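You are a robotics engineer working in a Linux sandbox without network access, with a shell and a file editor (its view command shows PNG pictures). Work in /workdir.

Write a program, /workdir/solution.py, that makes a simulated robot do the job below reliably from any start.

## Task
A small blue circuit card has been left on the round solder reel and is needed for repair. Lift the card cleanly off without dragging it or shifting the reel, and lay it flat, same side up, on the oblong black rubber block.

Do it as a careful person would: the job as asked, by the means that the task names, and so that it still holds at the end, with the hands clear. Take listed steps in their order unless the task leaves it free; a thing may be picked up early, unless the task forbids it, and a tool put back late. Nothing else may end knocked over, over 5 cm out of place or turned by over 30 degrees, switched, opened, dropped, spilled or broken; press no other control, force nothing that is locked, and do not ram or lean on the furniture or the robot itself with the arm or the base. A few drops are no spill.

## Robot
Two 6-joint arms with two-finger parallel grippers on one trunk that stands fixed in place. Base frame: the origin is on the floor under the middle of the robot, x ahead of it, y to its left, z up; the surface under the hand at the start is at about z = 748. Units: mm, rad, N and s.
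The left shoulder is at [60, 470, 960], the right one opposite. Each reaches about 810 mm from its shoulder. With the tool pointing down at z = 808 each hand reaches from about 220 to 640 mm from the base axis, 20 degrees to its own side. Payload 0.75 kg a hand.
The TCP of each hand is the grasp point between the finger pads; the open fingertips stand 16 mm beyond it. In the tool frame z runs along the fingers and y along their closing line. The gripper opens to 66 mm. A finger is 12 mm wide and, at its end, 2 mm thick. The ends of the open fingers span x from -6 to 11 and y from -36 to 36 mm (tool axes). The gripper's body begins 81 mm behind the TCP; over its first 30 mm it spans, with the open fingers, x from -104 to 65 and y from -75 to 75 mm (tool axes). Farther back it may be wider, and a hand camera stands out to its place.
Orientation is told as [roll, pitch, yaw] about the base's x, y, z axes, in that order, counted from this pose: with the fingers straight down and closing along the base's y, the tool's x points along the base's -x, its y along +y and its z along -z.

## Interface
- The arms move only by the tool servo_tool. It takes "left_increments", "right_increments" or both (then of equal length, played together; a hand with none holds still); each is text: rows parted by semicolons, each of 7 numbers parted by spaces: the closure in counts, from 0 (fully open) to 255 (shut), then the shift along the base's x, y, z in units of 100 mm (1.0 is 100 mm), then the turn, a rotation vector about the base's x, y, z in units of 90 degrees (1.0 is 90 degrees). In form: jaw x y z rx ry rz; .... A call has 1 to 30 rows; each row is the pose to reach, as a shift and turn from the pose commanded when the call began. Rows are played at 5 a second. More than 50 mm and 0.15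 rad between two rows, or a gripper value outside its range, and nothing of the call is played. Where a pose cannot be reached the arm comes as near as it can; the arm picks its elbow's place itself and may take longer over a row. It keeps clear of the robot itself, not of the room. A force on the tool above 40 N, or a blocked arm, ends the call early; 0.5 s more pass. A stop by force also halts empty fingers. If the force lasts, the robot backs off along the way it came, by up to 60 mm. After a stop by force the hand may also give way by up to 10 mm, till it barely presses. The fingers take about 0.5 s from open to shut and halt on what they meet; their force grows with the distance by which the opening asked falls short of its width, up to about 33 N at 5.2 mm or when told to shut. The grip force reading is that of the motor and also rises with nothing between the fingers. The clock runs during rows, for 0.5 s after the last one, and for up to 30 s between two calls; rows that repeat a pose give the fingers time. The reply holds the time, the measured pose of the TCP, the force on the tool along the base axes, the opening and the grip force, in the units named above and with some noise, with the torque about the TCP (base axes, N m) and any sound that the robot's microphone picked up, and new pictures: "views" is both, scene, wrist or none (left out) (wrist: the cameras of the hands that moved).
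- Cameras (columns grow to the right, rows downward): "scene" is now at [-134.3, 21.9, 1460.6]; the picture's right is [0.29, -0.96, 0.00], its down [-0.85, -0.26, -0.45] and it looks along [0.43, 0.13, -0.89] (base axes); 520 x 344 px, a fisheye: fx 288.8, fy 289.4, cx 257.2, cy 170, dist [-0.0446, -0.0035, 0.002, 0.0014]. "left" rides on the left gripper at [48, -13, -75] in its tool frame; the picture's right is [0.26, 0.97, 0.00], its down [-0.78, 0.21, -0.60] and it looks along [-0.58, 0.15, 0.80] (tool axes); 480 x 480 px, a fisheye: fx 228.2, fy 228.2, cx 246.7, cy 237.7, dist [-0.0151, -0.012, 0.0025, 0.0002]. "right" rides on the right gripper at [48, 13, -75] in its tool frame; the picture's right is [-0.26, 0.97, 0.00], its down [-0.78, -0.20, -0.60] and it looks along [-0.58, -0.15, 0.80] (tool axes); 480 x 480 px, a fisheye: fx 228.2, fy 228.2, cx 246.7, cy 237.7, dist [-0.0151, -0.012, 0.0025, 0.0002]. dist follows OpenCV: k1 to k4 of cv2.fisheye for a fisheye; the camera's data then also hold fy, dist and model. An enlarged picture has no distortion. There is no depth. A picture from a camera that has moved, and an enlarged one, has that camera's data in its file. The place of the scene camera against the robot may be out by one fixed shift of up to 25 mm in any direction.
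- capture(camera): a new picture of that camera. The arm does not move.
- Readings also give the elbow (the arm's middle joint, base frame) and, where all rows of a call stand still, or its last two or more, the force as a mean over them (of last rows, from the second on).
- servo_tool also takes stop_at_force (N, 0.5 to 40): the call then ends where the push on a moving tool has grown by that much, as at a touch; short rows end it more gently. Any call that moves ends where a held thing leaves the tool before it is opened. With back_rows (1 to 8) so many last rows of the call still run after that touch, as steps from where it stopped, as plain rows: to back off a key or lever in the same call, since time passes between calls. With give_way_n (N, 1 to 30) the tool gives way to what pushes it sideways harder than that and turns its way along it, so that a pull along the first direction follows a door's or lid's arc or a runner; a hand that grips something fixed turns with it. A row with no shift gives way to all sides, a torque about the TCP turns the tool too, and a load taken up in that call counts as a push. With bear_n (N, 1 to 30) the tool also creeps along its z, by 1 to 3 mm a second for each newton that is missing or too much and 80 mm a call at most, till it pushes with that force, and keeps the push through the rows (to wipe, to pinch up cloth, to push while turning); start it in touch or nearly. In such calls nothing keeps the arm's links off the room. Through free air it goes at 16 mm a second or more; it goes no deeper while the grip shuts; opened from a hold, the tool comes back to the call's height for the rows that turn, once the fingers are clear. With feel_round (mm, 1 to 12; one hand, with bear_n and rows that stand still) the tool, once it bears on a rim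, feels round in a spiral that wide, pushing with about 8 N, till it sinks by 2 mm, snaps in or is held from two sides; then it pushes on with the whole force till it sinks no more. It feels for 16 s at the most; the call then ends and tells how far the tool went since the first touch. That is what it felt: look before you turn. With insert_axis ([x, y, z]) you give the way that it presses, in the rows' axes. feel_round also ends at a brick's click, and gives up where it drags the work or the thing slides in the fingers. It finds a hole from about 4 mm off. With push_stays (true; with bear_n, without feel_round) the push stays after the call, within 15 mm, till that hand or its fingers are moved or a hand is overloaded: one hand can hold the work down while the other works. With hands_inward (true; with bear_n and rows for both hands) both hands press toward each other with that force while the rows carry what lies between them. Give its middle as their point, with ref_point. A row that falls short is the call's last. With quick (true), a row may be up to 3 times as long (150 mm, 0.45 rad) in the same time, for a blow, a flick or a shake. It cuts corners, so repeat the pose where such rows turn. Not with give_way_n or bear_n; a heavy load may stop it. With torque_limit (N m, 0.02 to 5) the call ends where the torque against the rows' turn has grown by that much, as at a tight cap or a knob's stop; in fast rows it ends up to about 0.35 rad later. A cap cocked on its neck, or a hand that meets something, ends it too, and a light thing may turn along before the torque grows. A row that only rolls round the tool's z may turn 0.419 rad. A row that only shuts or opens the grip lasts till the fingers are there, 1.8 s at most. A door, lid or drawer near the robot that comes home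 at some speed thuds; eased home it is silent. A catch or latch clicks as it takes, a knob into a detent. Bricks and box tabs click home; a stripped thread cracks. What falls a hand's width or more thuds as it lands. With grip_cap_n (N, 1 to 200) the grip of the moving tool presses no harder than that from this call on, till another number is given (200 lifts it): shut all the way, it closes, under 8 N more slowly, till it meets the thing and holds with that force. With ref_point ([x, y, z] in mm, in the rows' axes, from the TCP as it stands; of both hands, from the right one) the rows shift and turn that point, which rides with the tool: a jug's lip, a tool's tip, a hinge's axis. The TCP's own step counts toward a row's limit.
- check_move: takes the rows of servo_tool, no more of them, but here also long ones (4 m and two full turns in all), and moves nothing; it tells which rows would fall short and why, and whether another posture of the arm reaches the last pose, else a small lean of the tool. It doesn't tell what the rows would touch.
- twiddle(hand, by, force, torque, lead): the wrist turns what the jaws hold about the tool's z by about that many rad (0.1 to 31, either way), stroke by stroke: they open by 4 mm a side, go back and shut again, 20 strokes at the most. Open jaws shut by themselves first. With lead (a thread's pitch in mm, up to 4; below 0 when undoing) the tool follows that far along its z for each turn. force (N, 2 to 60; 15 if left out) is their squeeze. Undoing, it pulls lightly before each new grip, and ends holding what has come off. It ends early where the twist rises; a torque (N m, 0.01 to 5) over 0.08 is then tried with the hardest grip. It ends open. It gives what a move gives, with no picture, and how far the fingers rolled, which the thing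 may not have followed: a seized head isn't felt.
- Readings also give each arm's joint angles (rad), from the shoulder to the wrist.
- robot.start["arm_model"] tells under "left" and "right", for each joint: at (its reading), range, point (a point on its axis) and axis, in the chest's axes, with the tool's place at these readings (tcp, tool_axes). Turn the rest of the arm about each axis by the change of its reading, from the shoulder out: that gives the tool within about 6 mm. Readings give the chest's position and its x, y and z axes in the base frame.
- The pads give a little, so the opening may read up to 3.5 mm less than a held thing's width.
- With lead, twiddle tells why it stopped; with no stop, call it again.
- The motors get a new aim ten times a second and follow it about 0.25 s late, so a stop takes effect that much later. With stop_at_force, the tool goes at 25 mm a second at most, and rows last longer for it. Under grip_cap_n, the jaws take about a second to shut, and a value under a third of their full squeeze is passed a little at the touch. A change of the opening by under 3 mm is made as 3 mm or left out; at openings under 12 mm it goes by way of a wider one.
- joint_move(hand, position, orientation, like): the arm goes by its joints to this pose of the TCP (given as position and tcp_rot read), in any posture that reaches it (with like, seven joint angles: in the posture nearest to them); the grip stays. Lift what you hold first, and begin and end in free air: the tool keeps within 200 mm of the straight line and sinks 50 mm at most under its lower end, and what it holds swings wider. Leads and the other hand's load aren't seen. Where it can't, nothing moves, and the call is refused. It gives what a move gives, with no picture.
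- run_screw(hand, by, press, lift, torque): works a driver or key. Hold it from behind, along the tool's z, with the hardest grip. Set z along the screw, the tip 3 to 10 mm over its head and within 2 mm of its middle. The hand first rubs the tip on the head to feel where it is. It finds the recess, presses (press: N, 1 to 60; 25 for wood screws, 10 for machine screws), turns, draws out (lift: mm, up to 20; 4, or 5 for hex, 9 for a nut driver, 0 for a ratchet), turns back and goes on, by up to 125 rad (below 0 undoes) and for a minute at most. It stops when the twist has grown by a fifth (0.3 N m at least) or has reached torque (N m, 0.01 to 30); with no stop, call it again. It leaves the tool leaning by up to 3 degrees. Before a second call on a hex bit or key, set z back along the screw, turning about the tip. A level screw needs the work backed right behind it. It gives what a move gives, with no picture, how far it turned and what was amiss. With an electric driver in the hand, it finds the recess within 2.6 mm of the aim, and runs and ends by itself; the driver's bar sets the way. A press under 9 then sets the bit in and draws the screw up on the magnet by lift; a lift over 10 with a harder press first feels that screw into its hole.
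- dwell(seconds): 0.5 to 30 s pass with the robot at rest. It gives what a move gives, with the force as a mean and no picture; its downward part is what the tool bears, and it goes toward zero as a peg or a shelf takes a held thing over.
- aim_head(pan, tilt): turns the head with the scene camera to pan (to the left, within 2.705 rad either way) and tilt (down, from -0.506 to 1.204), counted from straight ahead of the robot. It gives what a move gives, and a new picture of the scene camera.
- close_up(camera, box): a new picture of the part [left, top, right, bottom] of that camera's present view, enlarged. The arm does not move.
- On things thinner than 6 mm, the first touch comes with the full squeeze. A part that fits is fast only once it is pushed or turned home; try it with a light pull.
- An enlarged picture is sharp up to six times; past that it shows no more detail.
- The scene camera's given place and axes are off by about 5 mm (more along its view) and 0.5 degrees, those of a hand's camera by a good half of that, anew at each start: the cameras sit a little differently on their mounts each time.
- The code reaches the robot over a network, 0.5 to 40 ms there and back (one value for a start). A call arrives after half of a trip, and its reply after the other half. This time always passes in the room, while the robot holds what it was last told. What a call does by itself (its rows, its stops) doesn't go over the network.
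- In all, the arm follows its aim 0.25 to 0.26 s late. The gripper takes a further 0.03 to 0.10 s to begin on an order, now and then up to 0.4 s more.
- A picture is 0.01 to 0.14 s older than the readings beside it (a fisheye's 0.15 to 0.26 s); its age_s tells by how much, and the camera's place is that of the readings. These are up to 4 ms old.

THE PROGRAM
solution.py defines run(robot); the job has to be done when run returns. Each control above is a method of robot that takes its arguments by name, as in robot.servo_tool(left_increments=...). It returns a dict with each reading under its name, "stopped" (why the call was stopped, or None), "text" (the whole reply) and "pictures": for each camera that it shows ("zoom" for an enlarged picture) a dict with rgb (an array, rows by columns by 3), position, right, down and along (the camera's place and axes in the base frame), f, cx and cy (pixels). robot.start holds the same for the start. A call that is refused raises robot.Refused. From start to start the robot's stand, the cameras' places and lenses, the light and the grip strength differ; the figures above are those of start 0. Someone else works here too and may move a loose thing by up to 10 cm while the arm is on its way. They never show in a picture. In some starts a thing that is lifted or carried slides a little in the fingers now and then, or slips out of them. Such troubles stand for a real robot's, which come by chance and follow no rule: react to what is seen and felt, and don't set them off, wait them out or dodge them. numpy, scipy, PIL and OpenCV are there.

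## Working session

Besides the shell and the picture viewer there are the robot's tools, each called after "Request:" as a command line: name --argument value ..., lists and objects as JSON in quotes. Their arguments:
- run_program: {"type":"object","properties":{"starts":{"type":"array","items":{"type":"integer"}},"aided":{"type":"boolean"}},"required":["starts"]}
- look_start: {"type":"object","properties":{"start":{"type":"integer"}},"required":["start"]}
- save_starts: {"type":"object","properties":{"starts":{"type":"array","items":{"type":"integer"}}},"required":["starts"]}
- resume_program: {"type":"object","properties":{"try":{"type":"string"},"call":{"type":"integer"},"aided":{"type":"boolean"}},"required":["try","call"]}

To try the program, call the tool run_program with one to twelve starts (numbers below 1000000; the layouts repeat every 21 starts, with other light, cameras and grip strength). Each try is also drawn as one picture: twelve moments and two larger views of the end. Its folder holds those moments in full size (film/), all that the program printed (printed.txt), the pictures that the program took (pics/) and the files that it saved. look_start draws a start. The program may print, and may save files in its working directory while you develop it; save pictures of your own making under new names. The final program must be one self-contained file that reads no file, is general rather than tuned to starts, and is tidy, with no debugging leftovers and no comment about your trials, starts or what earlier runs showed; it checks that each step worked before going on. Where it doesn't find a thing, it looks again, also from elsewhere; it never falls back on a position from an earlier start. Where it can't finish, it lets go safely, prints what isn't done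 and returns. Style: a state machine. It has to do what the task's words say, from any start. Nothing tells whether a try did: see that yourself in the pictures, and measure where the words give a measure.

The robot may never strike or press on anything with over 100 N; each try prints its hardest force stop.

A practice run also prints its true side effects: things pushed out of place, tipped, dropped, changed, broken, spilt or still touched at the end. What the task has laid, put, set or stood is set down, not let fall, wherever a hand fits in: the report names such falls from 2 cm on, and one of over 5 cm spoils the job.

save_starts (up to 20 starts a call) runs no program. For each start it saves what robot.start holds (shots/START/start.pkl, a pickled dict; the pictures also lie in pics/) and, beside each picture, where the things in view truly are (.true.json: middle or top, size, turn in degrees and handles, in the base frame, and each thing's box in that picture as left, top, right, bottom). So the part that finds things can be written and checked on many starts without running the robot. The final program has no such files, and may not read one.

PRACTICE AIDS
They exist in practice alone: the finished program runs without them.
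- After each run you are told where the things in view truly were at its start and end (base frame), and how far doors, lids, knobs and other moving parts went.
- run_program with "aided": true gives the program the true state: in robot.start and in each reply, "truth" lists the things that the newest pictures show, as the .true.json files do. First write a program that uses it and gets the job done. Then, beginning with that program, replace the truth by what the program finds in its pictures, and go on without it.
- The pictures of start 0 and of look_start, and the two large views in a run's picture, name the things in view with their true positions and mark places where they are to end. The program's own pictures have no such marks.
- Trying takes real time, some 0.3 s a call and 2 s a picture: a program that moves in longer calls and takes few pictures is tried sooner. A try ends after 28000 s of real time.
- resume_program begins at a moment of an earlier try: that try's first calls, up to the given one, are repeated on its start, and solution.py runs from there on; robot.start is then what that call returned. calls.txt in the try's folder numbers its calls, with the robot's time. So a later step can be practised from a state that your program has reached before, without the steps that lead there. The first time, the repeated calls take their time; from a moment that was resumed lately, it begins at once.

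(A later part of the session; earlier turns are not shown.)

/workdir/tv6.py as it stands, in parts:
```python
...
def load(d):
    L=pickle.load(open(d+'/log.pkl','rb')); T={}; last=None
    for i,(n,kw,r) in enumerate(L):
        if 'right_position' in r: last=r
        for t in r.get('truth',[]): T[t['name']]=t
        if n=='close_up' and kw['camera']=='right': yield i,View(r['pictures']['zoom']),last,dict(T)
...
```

```bash
cd /workdir && cat mont.py; ls runs/017_start9/pics | head -80; cat runs/017_start9/printed.txt; python3 - <<'E'
import pickle
L=pickle.load(open('runs/017_start9/log.pkl','rb'))
for t in L[0][2]['truth']: print(t)
for i in range(30,40):
    print(i,L[i][0],L[i][2].get('stopped'),L[i][2].get('right_opening'),L[i][2].get('right_grasp_force'),L[i][2].get('right_position'))
print(L[34][2]['text'])
E
```

```text
import sys,cv2,numpy as np
out,cols,size=sys.argv[1],int(sys.argv[2]),int(sys.argv[3])
ims=[]
for f in sys.argv[4:]:
    im=cv2.imread(f); s=size/max(im.shape[:2]); im=cv2.resize(im,None,fx=s,fy=s,interpolation=cv2.INTER_CUBIC if s>1 else cv2.INTER_AREA)
    c=np.zeros((size,size,3),np.uint8); c[:im.shape[0],:im.shape[1]]=im[:size,:size]
    cv2.putText(c,'/'.join(x for x in f.split('/')[-3:] if x!='pics')[-34:],(3,14),0,0.45,(0,255,255),1); ims.append(c)
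while len(ims)%cols: ims.append(np.zeros_like(ims[0]))
cv2.imwrite(out,np.vstack([np.hstack(ims[i:i+cols]) for i in range(0,len(ims),cols)]))
000_left.json
000_left.png
000_right.json
000_right.png
000_scene.json
000_scene.png
003_scene.json
003_scene.png
004_zoom.json
004_zoom.png
006_zoom.json
006_zoom.png
009_zoom.json
009_zoom.png
011_zoom.json
011_zoom.png
012_zoom.json
012_zoom.png
013_right.json
013_right.png
014_zoom.json
014_zoom.png
018_zoom.json
018_zoom.png
020_zoom.json
020_zoom.png
021_zoom.json
021_zoom.png
024_zoom.json
024_zoom.png
026_zoom.json
026_zoom.png
029_zoom.json
029_zoom.png
033_zoom.json
033_zoom.png
036_zoom.json
036_zoom.png
037_right.json
037_right.png
038_zoom.json
038_zoom.png
045_zoom.json
045_zoom.png
048_zoom.json
048_zoom.png
050_zoom.json
050_zoom.png
051_right.json
051_right.png
052_zoom.json
052_zoom.png
056_zoom.json
056_zoom.png
058_zoom.json
058_zoom.png
061_zoom.json
061_zoom.png
062_zoom.json
062_zoom.png
064_zoom.json
064_zoom.png
066_zoom.json
066_zoom.png
069_zoom.json
069_zoom.png
071_zoom.json
071_zoom.png
073_zoom.json
073_zoom.png
076_zoom.json
076_zoom.png
078_zoom.json
078_zoom.png
080_zoom.json
080_zoom.png
083_zoom.json
083_zoom.png
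090_zoom.json
090_zoom.png
CARRY was halted: stopped in row 6 (right hand): the held thing left the tool; the commanded pose is now the measured one
The card lies flat on the block.
{'name': 'blue spare phone board', 'centre': [480.0, -16.0, 788.0], 'size': [49.0, 32.0, 3.0], 'yaw': -92.0, 'tilt': 0, 'foot_top_z': [787.0, 790.0]}
{'name': 'black hard rubber block', 'centre': [385.0, 75.0, 766.0], 'size': [78.0, 28.0, 8.0], 'yaw': -80.0, 'tilt': 0, 'foot_top_z': [762.0, 770.0]}
{'name': 'solder reel', 'centre': [487.0, -24.0, 775.0], 'size': [45.0, 45.0, 24.0], 'yaw': -90.0, 'tilt': 0, 'foot_top_z': [763.0, 787.0]}
{'name': 'zoom knob', 'centre': [395.0, 265.0, 947.0], 'handles': [[388.0, 216.0, 947.0]], 'moves': 'turns', 'axis': [-0.14, -0.99, 0.0], 'pivot': [395.0, 265.0, 947.0], 'now': 60.0, 'shut_open': [0.0, 240.0]}
{'name': 'microscope head', 'centre': [425.0, 260.0, 939.0], 'moves': 'slides', 'axis': [0.0, 0.0, 1.0], 'now': -0.3, 'shut_open': [-20.0, 30.0]}
{'name': 'ring lamp dial', 'centre': [378.0, 267.0, 866.0], 'handles': [[375.0, 268.0, 866.0]], 'moves': 'turns', 'axis': [0.99, -0.14, 0.0], 'pivot': [383.0, 267.0, 866.0], 'now': 0.0, 'shut_open': [0.0, 180.0]}
{'name': 'small phone display', 'centre': [394.0, -128.0, 761.0], 'size': [35.0, 44.0, 2.0], 'yaw': -136.0, 'tilt': 0, 'foot_top_z': [760.0, 763.0]}
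{'name': 'gold screwdriver', 'centre': [423.0, -139.0, 767.0], 'size': [86.0, 14.0, 14.0], 'yaw': -9.0, 'tilt': 6, 'foot_top_z': [756.0, 777.0]}
{'name': 'syringe plunger', 'centre': [450.0, -148.0, 780.0], 'handles': [[424.0, -145.0, 781.0]], 'moves': 'slides', 'axis': [1.0, -0.08, -0.05], 'now': 0.0, 'shut_open': [0.0, 45.0]}
{'name': 'grey rubber boot', 'centre': [412.0, -157.0, 762.0], 'size': [12.0, 8.0, 4.0], 'yaw': -115.0, 'tilt': 0, 'foot_top_z': [760.0, 764.0]}
{'name': 'steel tweezers leaf', 'centre': [373.0, -45.0, 767.0], 'moves': 'turns', 'axis': [0.0, 0.0, -1.0], 'pivot': [364.0, -98.0, 767.0], 'now': -0.0, 'shut_open': [0.0, 4.0]}
{'name': 'steel tweezers', 'centre': [380.0, -36.0, 767.0], 'size': [135.0, 5.0, 9.0], 'yaw': 77.0, 'tilt': 0, 'foot_top_z': [762.0, 772.0]}
{'name': 'narrow charging board', 'centre': [405.0, -76.0, 762.0], 'size': [44.0, 13.0, 4.0], 'yaw': -171.0, 'tilt': 0, 'foot_top_z': [760.0, 764.0]}
{'name': 'cream paper strip', 'centre': [421.0, -104.0, 760.0], 'corners': [[434.0, -109.0, 760.0], [434.0, -99.0, 760.0], [408.0, -99.0, 760.0], [408.0, -109.0, 760.0]], 'top_z': 760.0, 'own_corners': [[408.0, -99.0, 760.0], [408.0, -109.0, 760.0], [434.0, -109.0, 760.0], [434.0, -99.0, 760.0]], 'lies_open': 1.0}
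{'name': 'hot-air gun', 'centre': [428.0, 139.0, 789.0], 'size': [275.0, 56.0, 56.0], 'yaw': -61.0, 'tilt': 19, 'foot_top_z': [753.0, 825.0], 'handles': [[436.0, 125.0, 789.0]]}
{'name': 'paper scrap', 'centre': [449.0, -128.0, 760.0], 'corners': [[467.0, -121.0, 760.0], [433.0, -117.0, 760.0], [431.0, -134.0, 760.0], [465.0, -138.0, 760.0]], 'top_z': 761.0, 'own_corners': [[433.0, -117.0, 760.0], [431.0, -134.0, 760.0], [465.0, -138.0, 760.0], [467.0, -121.0, 760.0]], 'lies_open': 1.0}
30 servo_tool None 31.7 8.7 [394.4, 6.7, 823.3]
31 close_up None None None None
32 capture None None None None
33 close_up None None None None
34 servo_tool stopped in row 6 (right hand): the held thing left the tool; the commanded pose is now the measured one 0.0 10.8 [391.3, 47.3, 811.4]
35 servo_tool None 41.4 0.1 [391.2, 47.4, 811.3]
36 servo_tool None 41.4 0.1 [393.9, 49.1, 859.3]
37 servo_tool None 65.9 0.0 [392.8, 49.5, 859.7]
38 joint_move None 65.9 0.1 [376.4, -15.3, 991.2]
39 close_up None None None None
t: 40.2
left_position: [306.8, 179.0, 1122.1]
left_tcp_rot: [0.005, 0.002, 0.0]
left_force: [-5.4, 6.9, -7.5]
left_torque: [-0.38, -0.25, 0.0]
left_opening: 65.9
left_grasp_force: 0.1
left_joint angles: [0.869, 0.105, 0.0, 1.232, -0.002, 1.81, 0.867]
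left_elbow: [119.3, 401.1, 1252.1]
right_position: [391.3, 47.3, 811.4]
right_tcp_rot: [-0.019, 0.471, -1.368]
right_force: [8.8, 9.7, 0.7]
right_torque: [-0.31, 0.2, 0.15]
right_opening: 0.0
right_grasp_force: 10.8
right_joint angles: [0.883, 0.922, 0.0, 1.007, 0.457, 0.969, 2.03]
right_elbow: [235.2, -258.0, 1093.9]
right joints allow a turn about the tool's z of: [0.873, -5.061]
chest position: [-0.1, -0.1, 960.0]
chest axes: [[1.0, 0.0, 0.0], [0.0, 1.0, 0.0], [0.0, 0.0, 1.0]]
head pan, tilt: [0.0, 0.848]
stopped in row 6 (right hand): the held thing left the tool; the commanded pose is now the measured one
```

View /workdir/runs/017_start9/film.png

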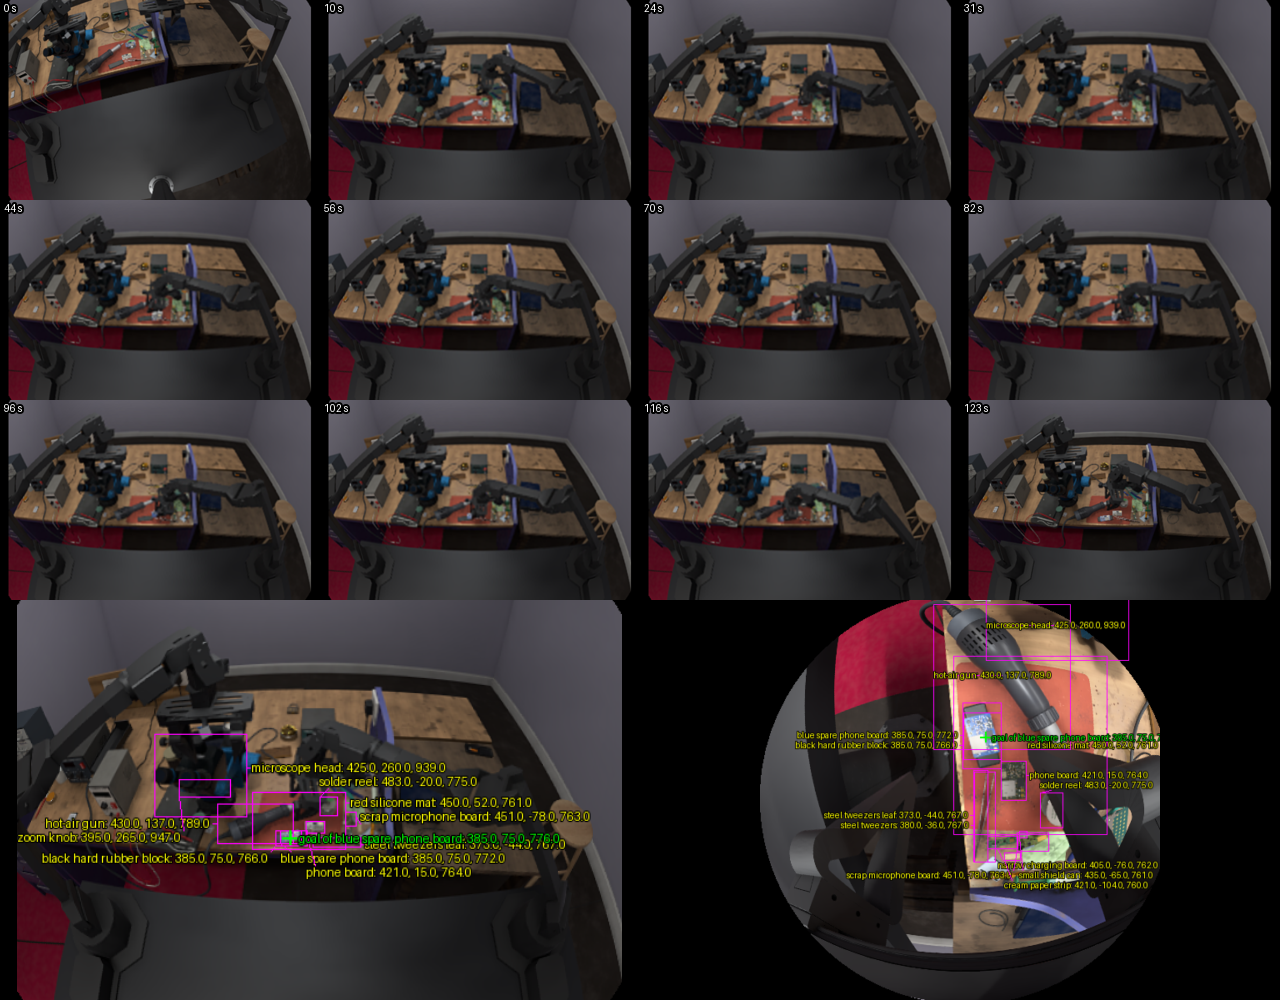

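Request:
run_program --starts '[13,14,15,16,17,18,19,20,21,22,23,24]' --aided true

```text
start 13: the program ran to its end; ended at 59 s after 47 calls; force stops 0; side effects: none; picture: runs/018_start13/film.png
truly, at the start (base frame, mm): blue spare phone board middle [430.0, -16.0, 788.0], turned -92.0 degrees; black hard rubber block middle [335.0, 75.0, 766.0], turned -80.0 degrees; solder reel middle [437.0, -24.0, 775.0], turned -90.0 degrees; zoom knob middle [345.0, 265.0, 947.0], turned to 60.0 degrees (shut 0.0, open 240.0); microscope head middle [375.0, 260.0, 939.0], slid to -0.3 (shut -20.0, open 30.0); syringe plunger middle [400.0, -148.0, 780.0], slid to 0.0 (shut 0.0, open 45.0); gold screwdriver middle [373.0, -139.0, 767.0], turned -9.0 degrees; small phone display middle [344.0, -128.0, 761.0], turned -136.0 degrees; grey rubber boot middle [362.0, -157.0, 762.0], turned -115.0 degrees; cream paper strip middle [371.0, -104.0, 760.0], its own corners [[358.0, -99.0, 760.0], [358.0, -109.0, 760.0], [384.0, -109.0, 760.0], [384.0, -99.0, 760.0]], 100% lying open; narrow charging board middle [355.0, -76.0, 762.0], turned -171.0 degrees; paper scrap middle [399.0, -128.0, 760.0], its own corners [[383.0, -117.0, 760.0], [381.0, -134.0, 760.0], [415.0, -138.0, 760.0], [417.0, -121.0, 760.0]], 100% lying open; steel tweezers middle [330.0, -36.0, 767.0], turned 77.0 degrees; steel tweezers leaf middle [323.0, -45.0, 767.0], turned to -0.0 degrees (shut 0.0, open 4.0); scrap microphone board middle [401.0, -78.0, 763.0], turned -162.0 degrees; flux syringe middle [469.0, -153.0, 776.0], turned 175.0 degrees
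truly, at the end (base frame, mm): blue spare phone board middle [335.0, 75.0, 772.0], turned -80.0 degrees; black hard rubber block middle [335.0, 75.0, 766.0], turned -80.0 degrees; solder reel middle [436.0, -23.0, 775.0], turned -90.0 degrees; hot-air gun middle [379.0, 138.0, 789.0], turned -61.0 degrees; burnt charging port middle [358.0, 24.0, 765.0], turned -89.0 degrees; red silicone mat middle [400.0, 52.0, 761.0], turned -90.0 degrees; phone board middle [371.0, 14.0, 764.0], turned -89.0 degrees; microscope head middle [375.0, 260.0, 939.0], slid to -0.3 (shut -20.0, open 30.0); zoom knob middle [345.0, 265.0, 947.0], turned to 60.0 degrees (shut 0.0, open 240.0); ring lamp dial middle [328.0, 267.0, 866.0], turned to 0.0 degrees (shut 0.0, open 180.0); steel tweezers leaf middle [323.0, -45.0, 767.0], turned to -0.0 degrees (shut 0.0, open 4.0); steel tweezers middle [330.0, -36.0, 767.0], turned 77.0 degrees; small shield can middle [385.0, -65.0, 761.0], turned -90.0 degrees; narrow charging board middle [355.0, -76.0, 762.0], turned -171.0 degrees; scrap microphone board middle [401.0, -78.0, 763.0], turned -162.0 degrees; cream paper strip middle [371.0, -104.0, 760.0], its own corners [[358.0, -99.0, 760.0], [358.0, -109.0, 760.0], [384.0, -109.0, 760.0], [384.0, -99.0, 760.0]], 100% lying open
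truly, parts that move: zoom knob turns from 0 (shut) to 240 (open) degrees: 60 at the start, 60 to 60 on the way, 60 at the end; microscope head slides from -20 (shut) to 30 (open) mm: -0.3 at the start, -0.3 to -0.3 on the way, -0.3 at the end; syringe plunger slides from 0 (shut) to 45 (open) mm: 0 at the start, 0 to 0 on the way, 0 at the end; steel tweezers leaf turns from 0 (shut) to 4 (open) degrees: -0 at the start, -0 to -0 on the way, -0 at the end; ring lamp dial turns from 0 (shut) to 180 (open) degrees: 0 at the start, 0 to 0 on the way, 0 at the end; focus knob turns from -200 (shut) to 300 (open) degrees: -3.2 at the start, -3.2 to -3.2 on the way, -3.2 at the end
The card lies flat on the block.

start 14: the program ran to its end; ended at 58 s after 45 calls; force stops 0; side effects: none; picture: runs/018_start14/film.png
truly, at the start (base frame, mm): blue spare phone board middle [430.0, 34.0, 788.0], turned -92.0 degrees; black hard rubber block middle [335.0, 125.0, 766.0], turned -80.0 degrees; solder reel middle [437.0, 26.0, 775.0], turned -90.0 degrees; zoom knob middle [345.0, 315.0, 947.0], turned to 60.0 degrees (shut 0.0, open 240.0); microscope head middle [375.0, 310.0, 939.0], slid to -0.3 (shut -20.0, open 30.0); syringe plunger middle [400.0, -98.0, 780.0], slid to 0.0 (shut 0.0, open 45.0); gold screwdriver middle [373.0, -89.0, 767.0], turned -9.0 degrees; small phone display middle [344.0, -78.0, 761.0], turned -136.0 degrees; grey rubber boot middle [362.0, -107.0, 762.0], turned -115.0 degrees; cream paper strip middle [371.0, -54.0, 760.0], its own corners [[358.0, -49.0, 760.0], [358.0, -59.0, 760.0], [384.0, -59.0, 760.0], [384.0, -49.0, 760.0]], 100% lying open; paper scrap middle [399.0, -78.0, 760.0], its own corners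 [[383.0, -67.0, 760.0], [381.0, -84.0, 760.0], [415.0, -88.0, 760.0], [417.0, -71.0, 760.0]], 100% lying open; narrow charging board middle [355.0, -26.0, 762.0], turned -171.0 degrees; steel tweezers middle [330.0, 14.0, 767.0], turned 77.0 degrees; scrap microphone board middle [401.0, -28.0, 763.0], turned -162.0 degrees; steel tweezers leaf middle [323.0, 5.0, 767.0], turned to -0.0 degrees (shut 0.0, open 4.0); small shield can middle [385.0, -15.0, 761.0], turned -90.0 degrees
truly, at the end (base frame, mm): blue spare phone board middle [335.0, 126.0, 772.0], turned -79.0 degrees; black hard rubber block middle [335.0, 125.0, 766.0], turned -80.0 degrees; solder reel middle [436.0, 27.0, 775.0], turned -90.0 degrees; hot-air gun middle [379.0, 188.0, 789.0], turned -61.0 degrees; burnt charging port middle [358.0, 74.0, 765.0], turned -89.0 degrees; phone board middle [371.0, 64.0, 764.0], turned -89.0 degrees; red silicone mat middle [400.0, 102.0, 761.0], turned -90.0 degrees; zoom knob middle [345.0, 315.0, 947.0], turned to 60.0 degrees (shut 0.0, open 240.0); microscope head middle [375.0, 310.0, 939.0], slid to -0.3 (shut -20.0, open 30.0); steel tweezers leaf middle [323.0, 5.0, 767.0], turned to -0.0 degrees (shut 0.0, open 4.0); steel tweezers middle [330.0, 14.0, 767.0], turned 77.0 degrees; ring lamp dial middle [328.0, 317.0, 866.0], turned to 0.0 degrees (shut 0.0, open 180.0); small shield can middle [385.0, -15.0, 761.0], turned -90.0 degrees; narrow charging board middle [355.0, -26.0, 762.0], turned -171.0 degrees; scrap microphone board middle [401.0, -28.0, 763.0], turned -162.0 degrees; cream paper strip middle [371.0, -54.0, 760.0], its own corners [[358.0, -49.0, 760.0], [358.0, -59.0, 760.0], [384.0, -59.0, 760.0], [384.0, -49.0, 760.0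]], 100% lying open
truly, parts that move: zoom knob turns from 0 (shut) to 240 (open) degrees: 60 at the start, 60 to 60 on the way, 60 at the end; microscope head slides from -20 (shut) to 30 (open) mm: -0.3 at the start, -0.3 to -0.3 on the way, -0.3 at the end; syringe plunger slides from 0 (shut) to 45 (open) mm: 0 at the start, 0 to 0 on the way, 0 at the end; steel tweezers leaf turns from 0 (shut) to 4 (open) degrees: -0 at the start, -0 to -0 on the way, -0 at the end; focus knob turns from -200 (shut) to 300 (open) degrees: -3.2 at the start, -3.2 to -3.2 on the way, -3.2 at the end; ring lamp dial turns from 0 (shut) to 180 (open) degrees: 0 at the start, 0 to 0 on the way, 0 at the end
The card lies flat on the block.

start 15: the program ran to its end; ended at 58 s after 47 calls; force stops 0; side effects: none; picture: runs/018_start15/film.png
truly, at the start (base frame, mm): blue spare phone board middle [430.0, -16.0, 788.0], turned -92.0 degrees; black hard rubber block middle [335.0, 75.0, 766.0], turned -80.0 degrees; solder reel middle [437.0, -24.0, 775.0], turned -90.0 degrees; zoom knob middle [345.0, 265.0, 947.0], turned to 60.0 degrees (shut 0.0, open 240.0); microscope head middle [376.0, 260.0, 939.0], slid to -0.3 (shut -20.0, open 30.0); ring lamp dial middle [328.0, 267.0, 866.0], turned to 0.0 degrees (shut 0.0, open 180.0); hot-air gun middle [378.0, 139.0, 789.0], turned -61.0 degrees; focus knob middle [515.0, 241.0, 863.0], turned to -3.2 degrees (shut -200.0, open 300.0); lid middle [376.0, 327.0, 787.0], turned -90.0 degrees; green tip cleaner tin middle [376.0, 327.0, 781.0], turned -90.0 degrees; white coded backlight module middle [359.0, 298.0, 761.0], turned -98.0 degrees; microscope middle [425.0, 349.0, 895.0],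 turned -98.0 degrees; steel tweezers leaf middle [323.0, -45.0, 767.0], turned to -0.0 degrees (shut 0.0, open 4.0); steel tweezers middle [330.0, -36.0, 767.0], turned 77.0 degrees; small phone display middle [344.0, -128.0, 761.0], turned -136.0 degrees; red silicone mat middle [400.0, 52.0, 761.0], turned -90.0 degrees
truly, at the end (base frame, mm): blue spare phone board middle [335.0, 75.0, 772.0], turned -80.0 degrees; black hard rubber block middle [335.0, 75.0, 766.0], turned -80.0 degrees; solder reel middle [436.0, -23.0, 775.0], turned -90.0 degrees; hot-air gun middle [379.0, 138.0, 789.0], turned -61.0 degrees; burnt charging port middle [358.0, 24.0, 765.0], turned -89.0 degrees; phone board middle [371.0, 14.0, 764.0], turned -89.0 degrees; red silicone mat middle [400.0, 52.0, 761.0], turned -90.0 degrees; microscope head middle [376.0, 260.0, 939.0], slid to -0.3 (shut -20.0, open 30.0); zoom knob middle [345.0, 265.0, 947.0], turned to 60.0 degrees (shut 0.0, open 240.0); ring lamp dial middle [328.0, 267.0, 866.0], turned to 0.0 degrees (shut 0.0, open 180.0); steel tweezers leaf middle [323.0, -45.0, 767.0], turned to -0.0 degrees (shut 0.0, open 4.0); steel tweezers middle [330.0, -36.0, 767.0], turned 77.0 degrees; narrow charging board middle [355.0, -76.0, 762.0], turned -171.0 degrees; scrap microphone board middle [401.0, -78.0, 763.0], turned -162.0 degrees; cream paper strip middle [371.0, -104.0, 760.0], its own corners [[358.0, -99.0, 760.0], [358.0, -109.0, 760.0], [384.0, -109.0, 760.0], [384.0, -99.0, 760.0]], 100% lying open; green wiping cloth middle [425.0, -94.0, 764.0], its own corners [[386.0, -66.0, 762.0], [387.0, -124.0, 763.0], [461.0, -120.0, 768.0], [464.0, -68.0, 768.0]], 93% lying open
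truly, parts that move: zoom knob turns from 0 (shut) to 240 (open) degrees: 60 at the start, 60 to 60 on the way, 60 at the end; microscope head slides from -20 (shut) to 30 (open) mm: -0.3 at the start, -0.3 to -0.3 on the way, -0.3 at the end; ring lamp dial turns from 0 (shut) to 180 (open) degrees: 0 at the start, 0 to 0 on the way, 0 at the end; focus knob turns from -200 (shut) to 300 (open) degrees: -3.2 at the start, -3.2 to -3.2 on the way, -3.2 at the end; steel tweezers leaf turns from 0 (shut) to 4 (open) degrees: -0 at the start, -0 to -0 on the way, -0 at the end; syringe plunger slides from 0 (shut) to 45 (open) mm: 0 at the start, 0 to 0 on the way, 0 at the end
The card lies flat on the block.

start 16: the program ran to its end; ended at 63 s after 51 calls; force stops 0; side effects: none; picture: runs/018_start16/film.png
truly, at the start (base frame, mm): blue spare phone board middle [430.0, 34.0, 788.0], turned -92.0 degrees; black hard rubber block middle [335.0, 125.0, 766.0], turned -80.0 degrees; solder reel middle [437.0, 26.0, 775.0], turned -90.0 degrees; zoom knob middle [345.0, 315.0, 947.0], turned to 60.0 degrees (shut 0.0, open 240.0); microscope head middle [376.0, 310.0, 939.0], slid to -0.3 (shut -20.0, open 30.0); ring lamp dial middle [328.0, 317.0, 866.0], turned to 0.0 degrees (shut 0.0, open 180.0); focus knob middle [515.0, 291.0, 863.0], turned to -3.2 degrees (shut -200.0, open 300.0); hot-air gun middle [378.0, 189.0, 789.0], turned -61.0 degrees; syringe plunger middle [400.0, -98.0, 780.0], slid to 0.0 (shut 0.0, open 45.0); gold screwdriver middle [373.0, -89.0, 767.0], turned -9.0 degrees; small phone display middle [344.0, -78.0, 761.0], turned -136.0 degrees; grey rubber boot middle [362.0, -107.0, 762.0], turned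 -115.0 degrees; cream paper strip middle [371.0, -54.0, 760.0], its own corners [[358.0, -49.0, 760.0], [358.0, -59.0, 760.0], [384.0, -59.0, 760.0], [384.0, -49.0, 760.0]], 100% lying open; narrow charging board middle [355.0, -26.0, 762.0], turned -171.0 degrees; paper scrap middle [399.0, -78.0, 760.0], its own corners [[383.0, -67.0, 760.0], [381.0, -84.0, 760.0], [415.0, -88.0, 760.0], [417.0, -71.0, 760.0]], 100% lying open; steel tweezers middle [330.0, 14.0, 767.0], turned 77.0 degrees
truly, at the end (base frame, mm): blue spare phone board middle [335.0, 126.0, 772.0], turned -80.0 degrees; black hard rubber block middle [335.0, 125.0, 766.0], turned -80.0 degrees; solder reel middle [436.0, 26.0, 775.0], turned -90.0 degrees; hot-air gun middle [379.0, 188.0, 789.0], turned -61.0 degrees; burnt charging port middle [358.0, 74.0, 765.0], turned -89.0 degrees; red silicone mat middle [400.0, 102.0, 761.0], turned -90.0 degrees; phone board middle [371.0, 64.0, 764.0], turned -89.0 degrees; microscope head middle [376.0, 310.0, 939.0], slid to -0.3 (shut -20.0, open 30.0); zoom knob middle [345.0, 315.0, 947.0], turned to 60.0 degrees (shut 0.0, open 240.0); ring lamp dial middle [328.0, 317.0, 866.0], turned to 0.0 degrees (shut 0.0, open 180.0); steel tweezers leaf middle [323.0, 5.0, 767.0], turned to -0.0 degrees (shut 0.0, open 4.0); steel tweezers middle [330.0, 14.0, 767.0], turned 77.0 degrees; small shield can middle [385.0, -15.0, 761.0], turned -90.0 degrees; narrow charging board middle [355.0, -26.0, 762.0], turned -171.0 degrees; scrap microphone board middle [401.0, -28.0, 763.0], turned -162.0 degrees; focus knob middle [515.0, 291.0, 863.0], turned to -3.2 degrees (shut -200.0, open 300.0)
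truly, parts that move: zoom knob turns from 0 (shut) to 240 (open) degrees: 60 at the start, 60 to 60 on the way, 60 at the end; microscope head slides from -20 (shut) to 30 (open) mm: -0.3 at the start, -0.3 to -0.3 on the way, -0.3 at the end; ring lamp dial turns from 0 (shut) to 180 (open) degrees: 0 at the start, 0 to 0 on the way, 0 at the end; focus knob turns from -200 (shut) to 300 (open) degrees: -3.2 at the start, -3.2 to -3.2 on the way, -3.2 at the end; syringe plunger slides from 0 (shut) to 45 (open) mm: 0 at the start, 0 to 0 on the way, 0 at the end; steel tweezers leaf turns from 0 (shut) to 4 (open) degrees: -0 at the start, -0 to -0 on the way, -0 at the end
The card lies flat on the block.

start 17: the program ran to its end; ended at 61 s after 49 calls; force stops 0; side effects: none; picture: runs/018_start17/film.png
truly, at the start (base frame, mm): blue spare phone board middle [430.0, -16.0, 788.0], turned -92.0 degrees; black hard rubber block middle [335.0, 75.0, 766.0], turned -80.0 degrees; solder reel middle [437.0, -24.0, 775.0], turned -90.0 degrees; zoom knob middle [345.0, 265.0, 947.0], turned to 60.0 degrees (shut 0.0, open 240.0); microscope head middle [376.0, 260.0, 939.0], slid to -0.3 (shut -20.0, open 30.0); ring lamp dial middle [328.0, 267.0, 866.0], turned to 0.0 degrees (shut 0.0, open 180.0); hot-air gun middle [378.0, 139.0, 789.0], turned -61.0 degrees; focus knob middle [515.0, 241.0, 863.0], turned to -3.2 degrees (shut -200.0, open 300.0); red silicone mat middle [400.0, 52.0, 761.0], turned -90.0 degrees; phone board middle [371.0, 14.0, 764.0], turned -89.0 degrees; lid middle [376.0, 327.0, 787.0], turned -90.0 degrees; steel tweezers leaf middle [323.0, -45.0, 767.0], turned to -0.0 degrees (shut 0.0, open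 4.0); white coded backlight module middle [359.0, 298.0, 761.0], turned -98.0 degrees; microscope middle [425.0, 349.0, 895.0], turned -98.0 degrees; steel tweezers middle [330.0, -36.0, 767.0], turned 77.0 degrees; green tip cleaner tin middle [376.0, 327.0, 781.0], turned -90.0 degrees
truly, at the end (base frame, mm): blue spare phone board middle [336.0, 76.0, 772.0], turned -80.0 degrees; black hard rubber block middle [335.0, 75.0, 766.0], turned -80.0 degrees; solder reel middle [436.0, -23.0, 775.0], turned -90.0 degrees; hot-air gun middle [380.0, 137.0, 789.0], turned -61.0 degrees; burnt charging port middle [358.0, 24.0, 765.0], turned -89.0 degrees; phone board middle [371.0, 14.0, 764.0], turned -89.0 degrees; red silicone mat middle [400.0, 52.0, 761.0], turned -90.0 degrees; steel tweezers leaf middle [323.0, -45.0, 767.0], turned to -0.0 degrees (shut 0.0, open 4.0); microscope head middle [376.0, 260.0, 939.0], slid to -0.3 (shut -20.0, open 30.0); zoom knob middle [345.0, 265.0, 947.0], turned to 60.0 degrees (shut 0.0, open 240.0); steel tweezers middle [330.0, -36.0, 767.0], turned 77.0 degrees; ring lamp dial middle [328.0, 267.0, 866.0], turned to 0.0 degrees (shut 0.0, open 180.0); small shield can middle [385.0, -65.0, 761.0], turned -90.0 degrees; narrow charging board middle [355.0, -76.0, 762.0], turned -171.0 degrees; scrap microphone board middle [401.0, -78.0, 763.0], turned -162.0 degrees; cream paper strip middle [371.0, -104.0, 760.0], its own corners [[358.0, -99.0, 760.0], [358.0, -109.0, 760.0], [384.0, -109.0, 760.0], [384.0, -99.0, 760.0]], 100% lying open
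truly, parts that move: zoom knob turns from 0 (shut) to 240 (open) degrees: 60 at the start, 60 to 60 on the way, 60 at the end; microscope head slides from -20 (shut) to 30 (open) mm: -0.3 at the start, -0.3 to -0.3 on the way, -0.3 at the end; ring lamp dial turns from 0 (shut) to 180 (open) degrees: 0 at the start, 0 to 0 on the way, 0 at the end; focus knob turns from -200 (shut) to 300 (open) degrees: -3.2 at the start, -3.2 to -3.2 on the way, -3.2 at the end; steel tweezers leaf turns from 0 (shut) to 4 (open) degrees: -0 at the start, -0 to -0 on the way, -0 at the end; syringe plunger slides from 0 (shut) to 45 (open) mm: 0 at the start, 0 to 0 on the way, 0 at the end; side cutters arm turns from 0 (shut) to 26 (open) degrees: -0 at the start, -0 to -0 on the way, -0 at the end
The card lies flat on the block.

start 18: the program ran to its end; ended at 63 s after 51 calls; force stops 0; side effects: none; picture: runs/018_start18/film.png
truly, at the start (base frame, mm): blue spare phone board middle [430.0, -16.0, 788.0], turned -92.0 degrees; black hard rubber block middle [335.0, 75.0, 766.0], turned -80.0 degrees; solder reel middle [437.0, -24.0, 775.0], turned -90.0 degrees; zoom knob middle [345.0, 265.0, 947.0], turned to 60.0 degrees (shut 0.0, open 240.0); microscope head middle [376.0, 260.0, 939.0], slid to -0.3 (shut -20.0, open 30.0); syringe plunger middle [400.0, -148.0, 780.0], slid to 0.0 (shut 0.0, open 45.0); gold screwdriver middle [373.0, -139.0, 767.0], turned -9.0 degrees; ring lamp dial middle [328.0, 267.0, 866.0], turned to 0.0 degrees (shut 0.0, open 180.0); small phone display middle [344.0, -128.0, 761.0], turned -136.0 degrees; grey rubber boot middle [362.0, -157.0, 762.0], turned -115.0 degrees; cream paper strip middle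 [371.0, -104.0, 760.0], its own corners [[358.0, -99.0, 760.0], [358.0, -109.0, 760.0], [384.0, -109.0, 760.0], [384.0, -99.0, 760.0]], 100% lying open; narrow charging board middle [355.0, -76.0, 762.0], turned -171.0 degrees; steel tweezers middle [330.0, -36.0, 767.0], turned 77.0 degrees; steel tweezers leaf middle [323.0, -45.0, 767.0], turned to -0.0 degrees (shut 0.0, open 4.0); paper scrap middle [399.0, -128.0, 760.0], its own corners [[383.0, -117.0, 760.0], [381.0, -134.0, 760.0], [415.0, -138.0, 760.0], [417.0, -121.0, 760.0]], 100% lying open; scrap microphone board middle [401.0, -78.0, 763.0], turned -162.0 degrees
truly, at the end (base frame, mm): blue spare phone board middle [335.0, 75.0, 772.0], turned -80.0 degrees; black hard rubber block middle [335.0, 75.0, 766.0], turned -80.0 degrees; solder reel middle [437.0, -24.0, 775.0], turned -90.0 degrees; hot-air gun middle [379.0, 138.0, 789.0], turned -61.0 degrees; burnt charging port middle [358.0, 24.0, 765.0], turned -89.0 degrees; phone board middle [371.0, 14.0, 764.0], turned -89.0 degrees; red silicone mat middle [400.0, 52.0, 761.0], turned -90.0 degrees; microscope head middle [376.0, 260.0, 939.0], slid to -0.3 (shut -20.0, open 30.0); zoom knob middle [345.0, 265.0, 947.0], turned to 60.0 degrees (shut 0.0, open 240.0); ring lamp dial middle [328.0, 267.0, 866.0], turned to 0.0 degrees (shut 0.0, open 180.0); steel tweezers leaf middle [323.0, -45.0, 767.0], turned to -0.0 degrees (shut 0.0, open 4.0); steel tweezers middle [330.0, -36.0, 767.0], turned 77.0 degrees; small shield can middle [385.0, -65.0, 761.0], turned -90.0 degrees; narrow charging board middle [355.0, -76.0, 762.0], turned -171.0 degrees; scrap microphone board middle [401.0, -78.0, 763.0], turned -162.0 degrees; cream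 paper strip middle [371.0, -104.0, 760.0], its own corners [[358.0, -99.0, 760.0], [358.0, -109.0, 760.0], [384.0, -109.0, 760.0], [384.0, -99.0, 760.0]], 100% lying open
truly, parts that move: zoom knob turns from 0 (shut) to 240 (open) degrees: 60 at the start, 60 to 60 on the way, 60 at the end; microscope head slides from -20 (shut) to 30 (open) mm: -0.3 at the start, -0.3 to -0.3 on the way, -0.3 at the end; syringe plunger slides from 0 (shut) to 45 (open) mm: 0 at the start, 0 to 0 on the way, 0 at the end; ring lamp dial turns from 0 (shut) to 180 (open) degrees: 0 at the start, 0 to 0 on the way, 0 at the end; steel tweezers leaf turns from 0 (shut) to 4 (open) degrees: -0 at the start, -0 to -0 on the way, -0 at the end; focus knob turns from -200 (shut) to 300 (open) degrees: -3.2 at the start, -3.2 to -3.2 on the way, -3.2 at the end; side cutters arm turns from 0 (shut) to 26 (open) degrees: -0 at the start, -0 to -0 on the way, -0 at the end
The card lies flat on the block.

start 19: the program ran to its end; ended at 58 s after 47 calls; force stops 0; side effects: none; picture: runs/018_start19/film.png
truly, at the start (base frame, mm): blue spare phone board middle [430.0, -16.0, 788.0], turned -92.0 degrees; black hard rubber block middle [335.0, 75.0, 766.0], turned -80.0 degrees; solder reel middle [437.0, -24.0, 775.0], turned -90.0 degrees; zoom knob middle [345.0, 265.0, 947.0], turned to 60.0 degrees (shut 0.0, open 240.0); microscope head middle [376.0, 260.0, 939.0], slid to -0.3 (shut -20.0, open 30.0); syringe plunger middle [400.0, -148.0, 780.0], slid to 0.0 (shut 0.0, open 45.0); steel tweezers middle [330.0, -36.0, 767.0], turned 77.0 degrees; steel tweezers leaf middle [323.0, -45.0, 767.0], turned to -0.0 degrees (shut 0.0, open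 4.0); gold screwdriver middle [373.0, -139.0, 767.0], turned -9.0 degrees; narrow charging board middle [355.0, -76.0, 762.0], turned -171.0 degrees; small phone display middle [344.0, -128.0, 761.0], turned -136.0 degrees; cream paper strip middle [371.0, -104.0, 760.0], its own corners [[358.0, -99.0, 760.0], [358.0, -109.0, 760.0], [384.0, -109.0, 760.0], [384.0, -99.0, 760.0]], 100% lying open; ring lamp dial middle [328.0, 267.0, 866.0], turned to 0.0 degrees (shut 0.0, open 180.0); scrap microphone board middle [401.0, -78.0, 763.0], turned -162.0 degrees; grey rubber boot middle [362.0, -157.0, 762.0], turned -115.0 degrees; paper scrap middle [399.0, -128.0, 760.0], its own corners [[383.0, -117.0, 760.0], [381.0, -134.0, 760.0], [415.0, -138.0, 760.0], [417.0, -121.0, 760.0]], 100% lying open
truly, at the end (base frame, mm): blue spare phone board middle [334.0, 77.0, 772.0], turned -81.0 degrees; black hard rubber block middle [335.0, 75.0, 766.0], turned -80.0 degrees; solder reel middle [436.0, -23.0, 775.0], turned -90.0 degrees; hot-air gun middle [379.0, 138.0, 789.0], turned -61.0 degrees; burnt charging port middle [358.0, 24.0, 765.0], turned -89.0 degrees; red silicone mat middle [400.0, 52.0, 761.0], turned -90.0 degrees; phone board middle [371.0, 14.0, 764.0], turned -89.0 degrees; microscope head middle [376.0, 260.0, 939.0], slid to -0.3 (shut -20.0, open 30.0); zoom knob middle [345.0, 265.0, 947.0], turned to 60.0 degrees (shut 0.0, open 240.0); ring lamp dial middle [328.0, 267.0, 866.0], turned to 0.0 degrees (shut 0.0, open 180.0); steel tweezers leaf middle [323.0, -45.0, 767.0], turned to -0.0 degrees (shut 0.0, open 4.0); steel tweezers middle [330.0, -36.0, 767.0], turned 77.0 degrees; narrow charging board middle [355.0, -76.0, 762.0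], turned -171.0 degrees; scrap microphone board middle [401.0, -78.0, 763.0], turned -162.0 degrees; cream paper strip middle [371.0, -104.0, 760.0], its own corners [[358.0, -99.0, 760.0], [358.0, -109.0, 760.0], [384.0, -109.0, 760.0], [384.0, -99.0, 760.0]], 100% lying open; focus knob middle [515.0, 241.0, 863.0], turned to -3.2 degrees (shut -200.0, open 300.0)
truly, parts that move: zoom knob turns from 0 (shut) to 240 (open) degrees: 60 at the start, 60 to 60 on the way, 60 at the end; microscope head slides from -20 (shut) to 30 (open) mm: -0.3 at the start, -0.3 to -0.3 on the way, -0.3 at the end; syringe plunger slides from 0 (shut) to 45 (open) mm: 0 at the start, 0 to 0 on the way, 0 at the end; steel tweezers leaf turns from 0 (shut) to 4 (open) degrees: -0 at the start, -0 to -0 on the way, -0 at the end; ring lamp dial turns from 0 (shut) to 180 (open) degrees: 0 at the start, 0 to 0 on the way, 0 at the end; focus knob turns from -200 (shut) to 300 (open) degrees: -3.2 at the start, -3.2 to -3.2 on the way, -3.2 at the end
The card lies flat on the block.

start 20: the program ran to its end; ended at 112 s after 97 calls; force stops 0; side effects: none; picture: runs/018_start20/film.png
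truly, at the start (base frame, mm): blue spare phone board middle [430.0, -16.0, 788.0], turned -92.0 degrees; black hard rubber block middle [335.0, 75.0, 766.0], turned -80.0 degrees; solder reel middle [437.0, -24.0, 775.0], turned -90.0 degrees; microscope head middle [376.0, 260.0, 939.0], slid to -0.3 (shut -20.0, open 30.0); zoom knob middle [345.0, 265.0, 947.0], turned to 60.0 degrees (shut 0.0, open 240.0); focus knob middle [515.0, 241.0, 863.0], turned to -3.2 degrees (shut -200.0, open 300.0); ring lamp dial middle [328.0, 267.0, 866.0], turned to 0.0 degrees (shut 0.0, open 180.0); microscope middle [425.0, 349.0, 895.0], turned -98.0 degrees; hot-air gun middle [378.0, 139.0, 789.0], turned -61.0 degrees; lid middle [376.0, 327.0, 787.0], turned -90.0 degrees; white coded backlight module middle [359.0, 298.0, 761.0], turned -98.0 degrees; spares box lid middle [605.0, 349.0, 838.0], turned to -0.0 degrees (shut 0.0, open 100.0); red silicone mat middle [400.0, 52.0, 761.0], turned -90.0 degrees; red test probe middle [322.0, 373.0, 779.0], turned -111.0 degrees; white cable offcut middle [286.0, 373.0, 778.0]; white test probe middle [307.0, 389.0, 780.0], turned -103.0 degrees
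truly, at the end (base frame, mm): blue spare phone board middle [337.0, 74.0, 772.0], turned -80.0 degrees; black hard rubber block middle [335.0, 75.0, 766.0], turned -80.0 degrees; solder reel middle [437.0, -24.0, 775.0], turned -90.0 degrees; hot-air gun middle [379.0, 138.0, 789.0], turned -61.0 degrees; burnt charging port middle [358.0, 24.0, 765.0], turned -89.0 degrees; red silicone mat middle [400.0, 52.0, 761.0], turned -90.0 degrees; phone board middle [371.0, 14.0, 764.0], turned -89.0 degrees; microscope head middle [376.0, 260.0, 939.0], slid to -0.3 (shut -20.0, open 30.0); zoom knob middle [345.0, 265.0, 947.0], turned to 60.0 degrees (shut 0.0, open 240.0); ring lamp dial middle [328.0, 267.0, 866.0], turned to 0.0 degrees (shut 0.0, open 180.0); steel tweezers leaf middle [323.0, -45.0, 767.0], turned to -0.0 degrees (shut 0.0, open 4.0); steel tweezers middle [330.0, -36.0, 767.0], turned 77.0 degrees; small shield can middle [385.0, -65.0, 761.0], turned -90.0 degrees; narrow charging board middle [355.0, -76.0, 762.0], turned -171.0 degrees; scrap microphone board middle [401.0, -78.0, 763.0], turned -162.0 degrees; focus knob middle [515.0, 241.0, 863.0], turned to -3.2 degrees (shut -200.0, open 300.0)
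truly, parts that move: microscope head slides from -20 (shut) to 30 (open) mm: -0.3 at the start, -0.3 to -0.3 on the way, -0.3 at the end; zoom knob turns from 0 (shut) to 240 (open) degrees: 60 at the start, 60 to 60 on the way, 60 at the end; focus knob turns from -200 (shut) to 300 (open) degrees: -3.2 at the start, -3.2 to -3.2 on the way, -3.2 at the end; ring lamp dial turns from 0 (shut) to 180 (open) degrees: 0 at the start, 0 to 0 on the way, 0 at the end; spares box lid turns from 0 (shut) to 100 (open) degrees: -0 at the start, -0 to -0 on the way, -0 at the end; steel tweezers leaf turns from 0 (shut) to 4 (open) degrees: -0 at the start, -0 to -0 on the way, -0 at the end; syringe plunger slides from 0 (shut) to 45 (open) mm: 0 at the start, 0 to 0 on the way, 0 at the end
The card lies flat on the block.

start 21: the program ran to its end; ended at 60 s after 49 calls; force stops 0; side effects: none; picture: runs/018_start21/film.png
truly, at the start (base frame, mm): blue spare phone board middle [480.0, -16.0, 788.0], turned -92.0 degrees; black hard rubber block middle [385.0, 75.0, 766.0], turned -80.0 degrees; solder reel middle [487.0, -24.0, 775.0], turned -90.0 degrees; zoom knob middle [395.0, 265.0, 947.0], turned to 60.0 degrees (shut 0.0, open 240.0); microscope head middle [425.0, 260.0, 939.0], slid to -0.3 (shut -20.0, open 30.0); ring lamp dial middle [378.0, 267.0, 866.0], turned to 0.0 degrees (shut 0.0, open 180.0); small phone display middle [394.0, -128.0, 761.0], turned -136.0 degrees; gold screwdriver middle [423.0, -139.0, 767.0], turned -9.0 degrees; syringe plunger middle [450.0, -148.0, 780.0], slid to 0.0 (shut 0.0, open 45.0); steel tweezers leaf middle [373.0, -45.0, 767.0], turned to -0.0 degrees (shut 0.0, open 4.0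); steel tweezers middle [380.0, -36.0, 767.0], turned 77.0 degrees; grey rubber boot middle [412.0, -157.0, 762.0], turned -115.0 degrees; narrow charging board middle [405.0, -76.0, 762.0], turned -171.0 degrees; cream paper strip middle [421.0, -104.0, 760.0], its own corners [[408.0, -99.0, 760.0], [408.0, -109.0, 760.0], [434.0, -109.0, 760.0], [434.0, -99.0, 760.0]], 100% lying open; paper scrap middle [449.0, -128.0, 760.0], its own corners [[433.0, -117.0, 760.0], [431.0, -134.0, 760.0], [465.0, -138.0, 760.0], [467.0, -121.0, 760.0]], 100% lying open; scrap microphone board middle [451.0, -78.0, 763.0], turned -162.0 degrees
truly, at the end (base frame, mm): blue spare phone board middle [386.0, 73.0, 772.0], turned -80.0 degrees; black hard rubber block middle [385.0, 75.0, 766.0], turned -80.0 degrees; solder reel middle [486.0, -23.0, 775.0], turned -90.0 degrees; hot-air gun middle [429.0, 138.0, 789.0], turned -61.0 degrees; burnt charging port middle [408.0, 24.0, 765.0], turned -89.0 degrees; phone board middle [421.0, 14.0, 764.0], turned -89.0 degrees; red silicone mat middle [450.0, 52.0, 761.0], turned -90.0 degrees; steel tweezers leaf middle [373.0, -45.0, 767.0], turned to -0.0 degrees (shut 0.0, open 4.0); steel tweezers middle [380.0, -36.0, 767.0], turned 77.0 degrees; microscope head middle [425.0, 260.0, 939.0], slid to -0.3 (shut -20.0, open 30.0); zoom knob middle [395.0, 265.0, 947.0], turned to 60.0 degrees (shut 0.0, open 240.0); ring lamp dial middle [378.0, 267.0, 866.0], turned to 0.0 degrees (shut 0.0, open 180.0); small shield can middle [435.0, -65.0, 761.0], turned -90.0 degrees; narrow charging board middle [405.0, -76.0, 762.0], turned -171.0 degrees; scrap microphone board middle [451.0, -78.0, 763.0], turned -162.0 degrees; cream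 paper strip middle [421.0, -104.0, 760.0], its own corners [[408.0, -99.0, 760.0], [408.0, -109.0, 760.0], [434.0, -109.0, 760.0], [434.0, -99.0, 760.0]], 100% lying open
truly, parts that move: zoom knob turns from 0 (shut) to 240 (open) degrees: 60 at the start, 60 to 60 on the way, 60 at the end; microscope head slides from -20 (shut) to 30 (open) mm: -0.3 at the start, -0.3 to -0.3 on the way, -0.3 at the end; ring lamp dial turns from 0 (shut) to 180 (open) degrees: 0 at the start, 0 to 0 on the way, 0 at the end; syringe plunger slides from 0 (shut) to 45 (open) mm: 0 at the start, 0 to 0 on the way, 0 at the end; steel tweezers leaf turns from 0 (shut) to 4 (open) degrees: -0 at the start, -0 to -0 on the way, -0 at the end
The card lies flat on the block.

start 22: the program ran to its end; ended at 66 s after 55 calls; force stops 0; side effects: none; picture: runs/018_start22/film.png
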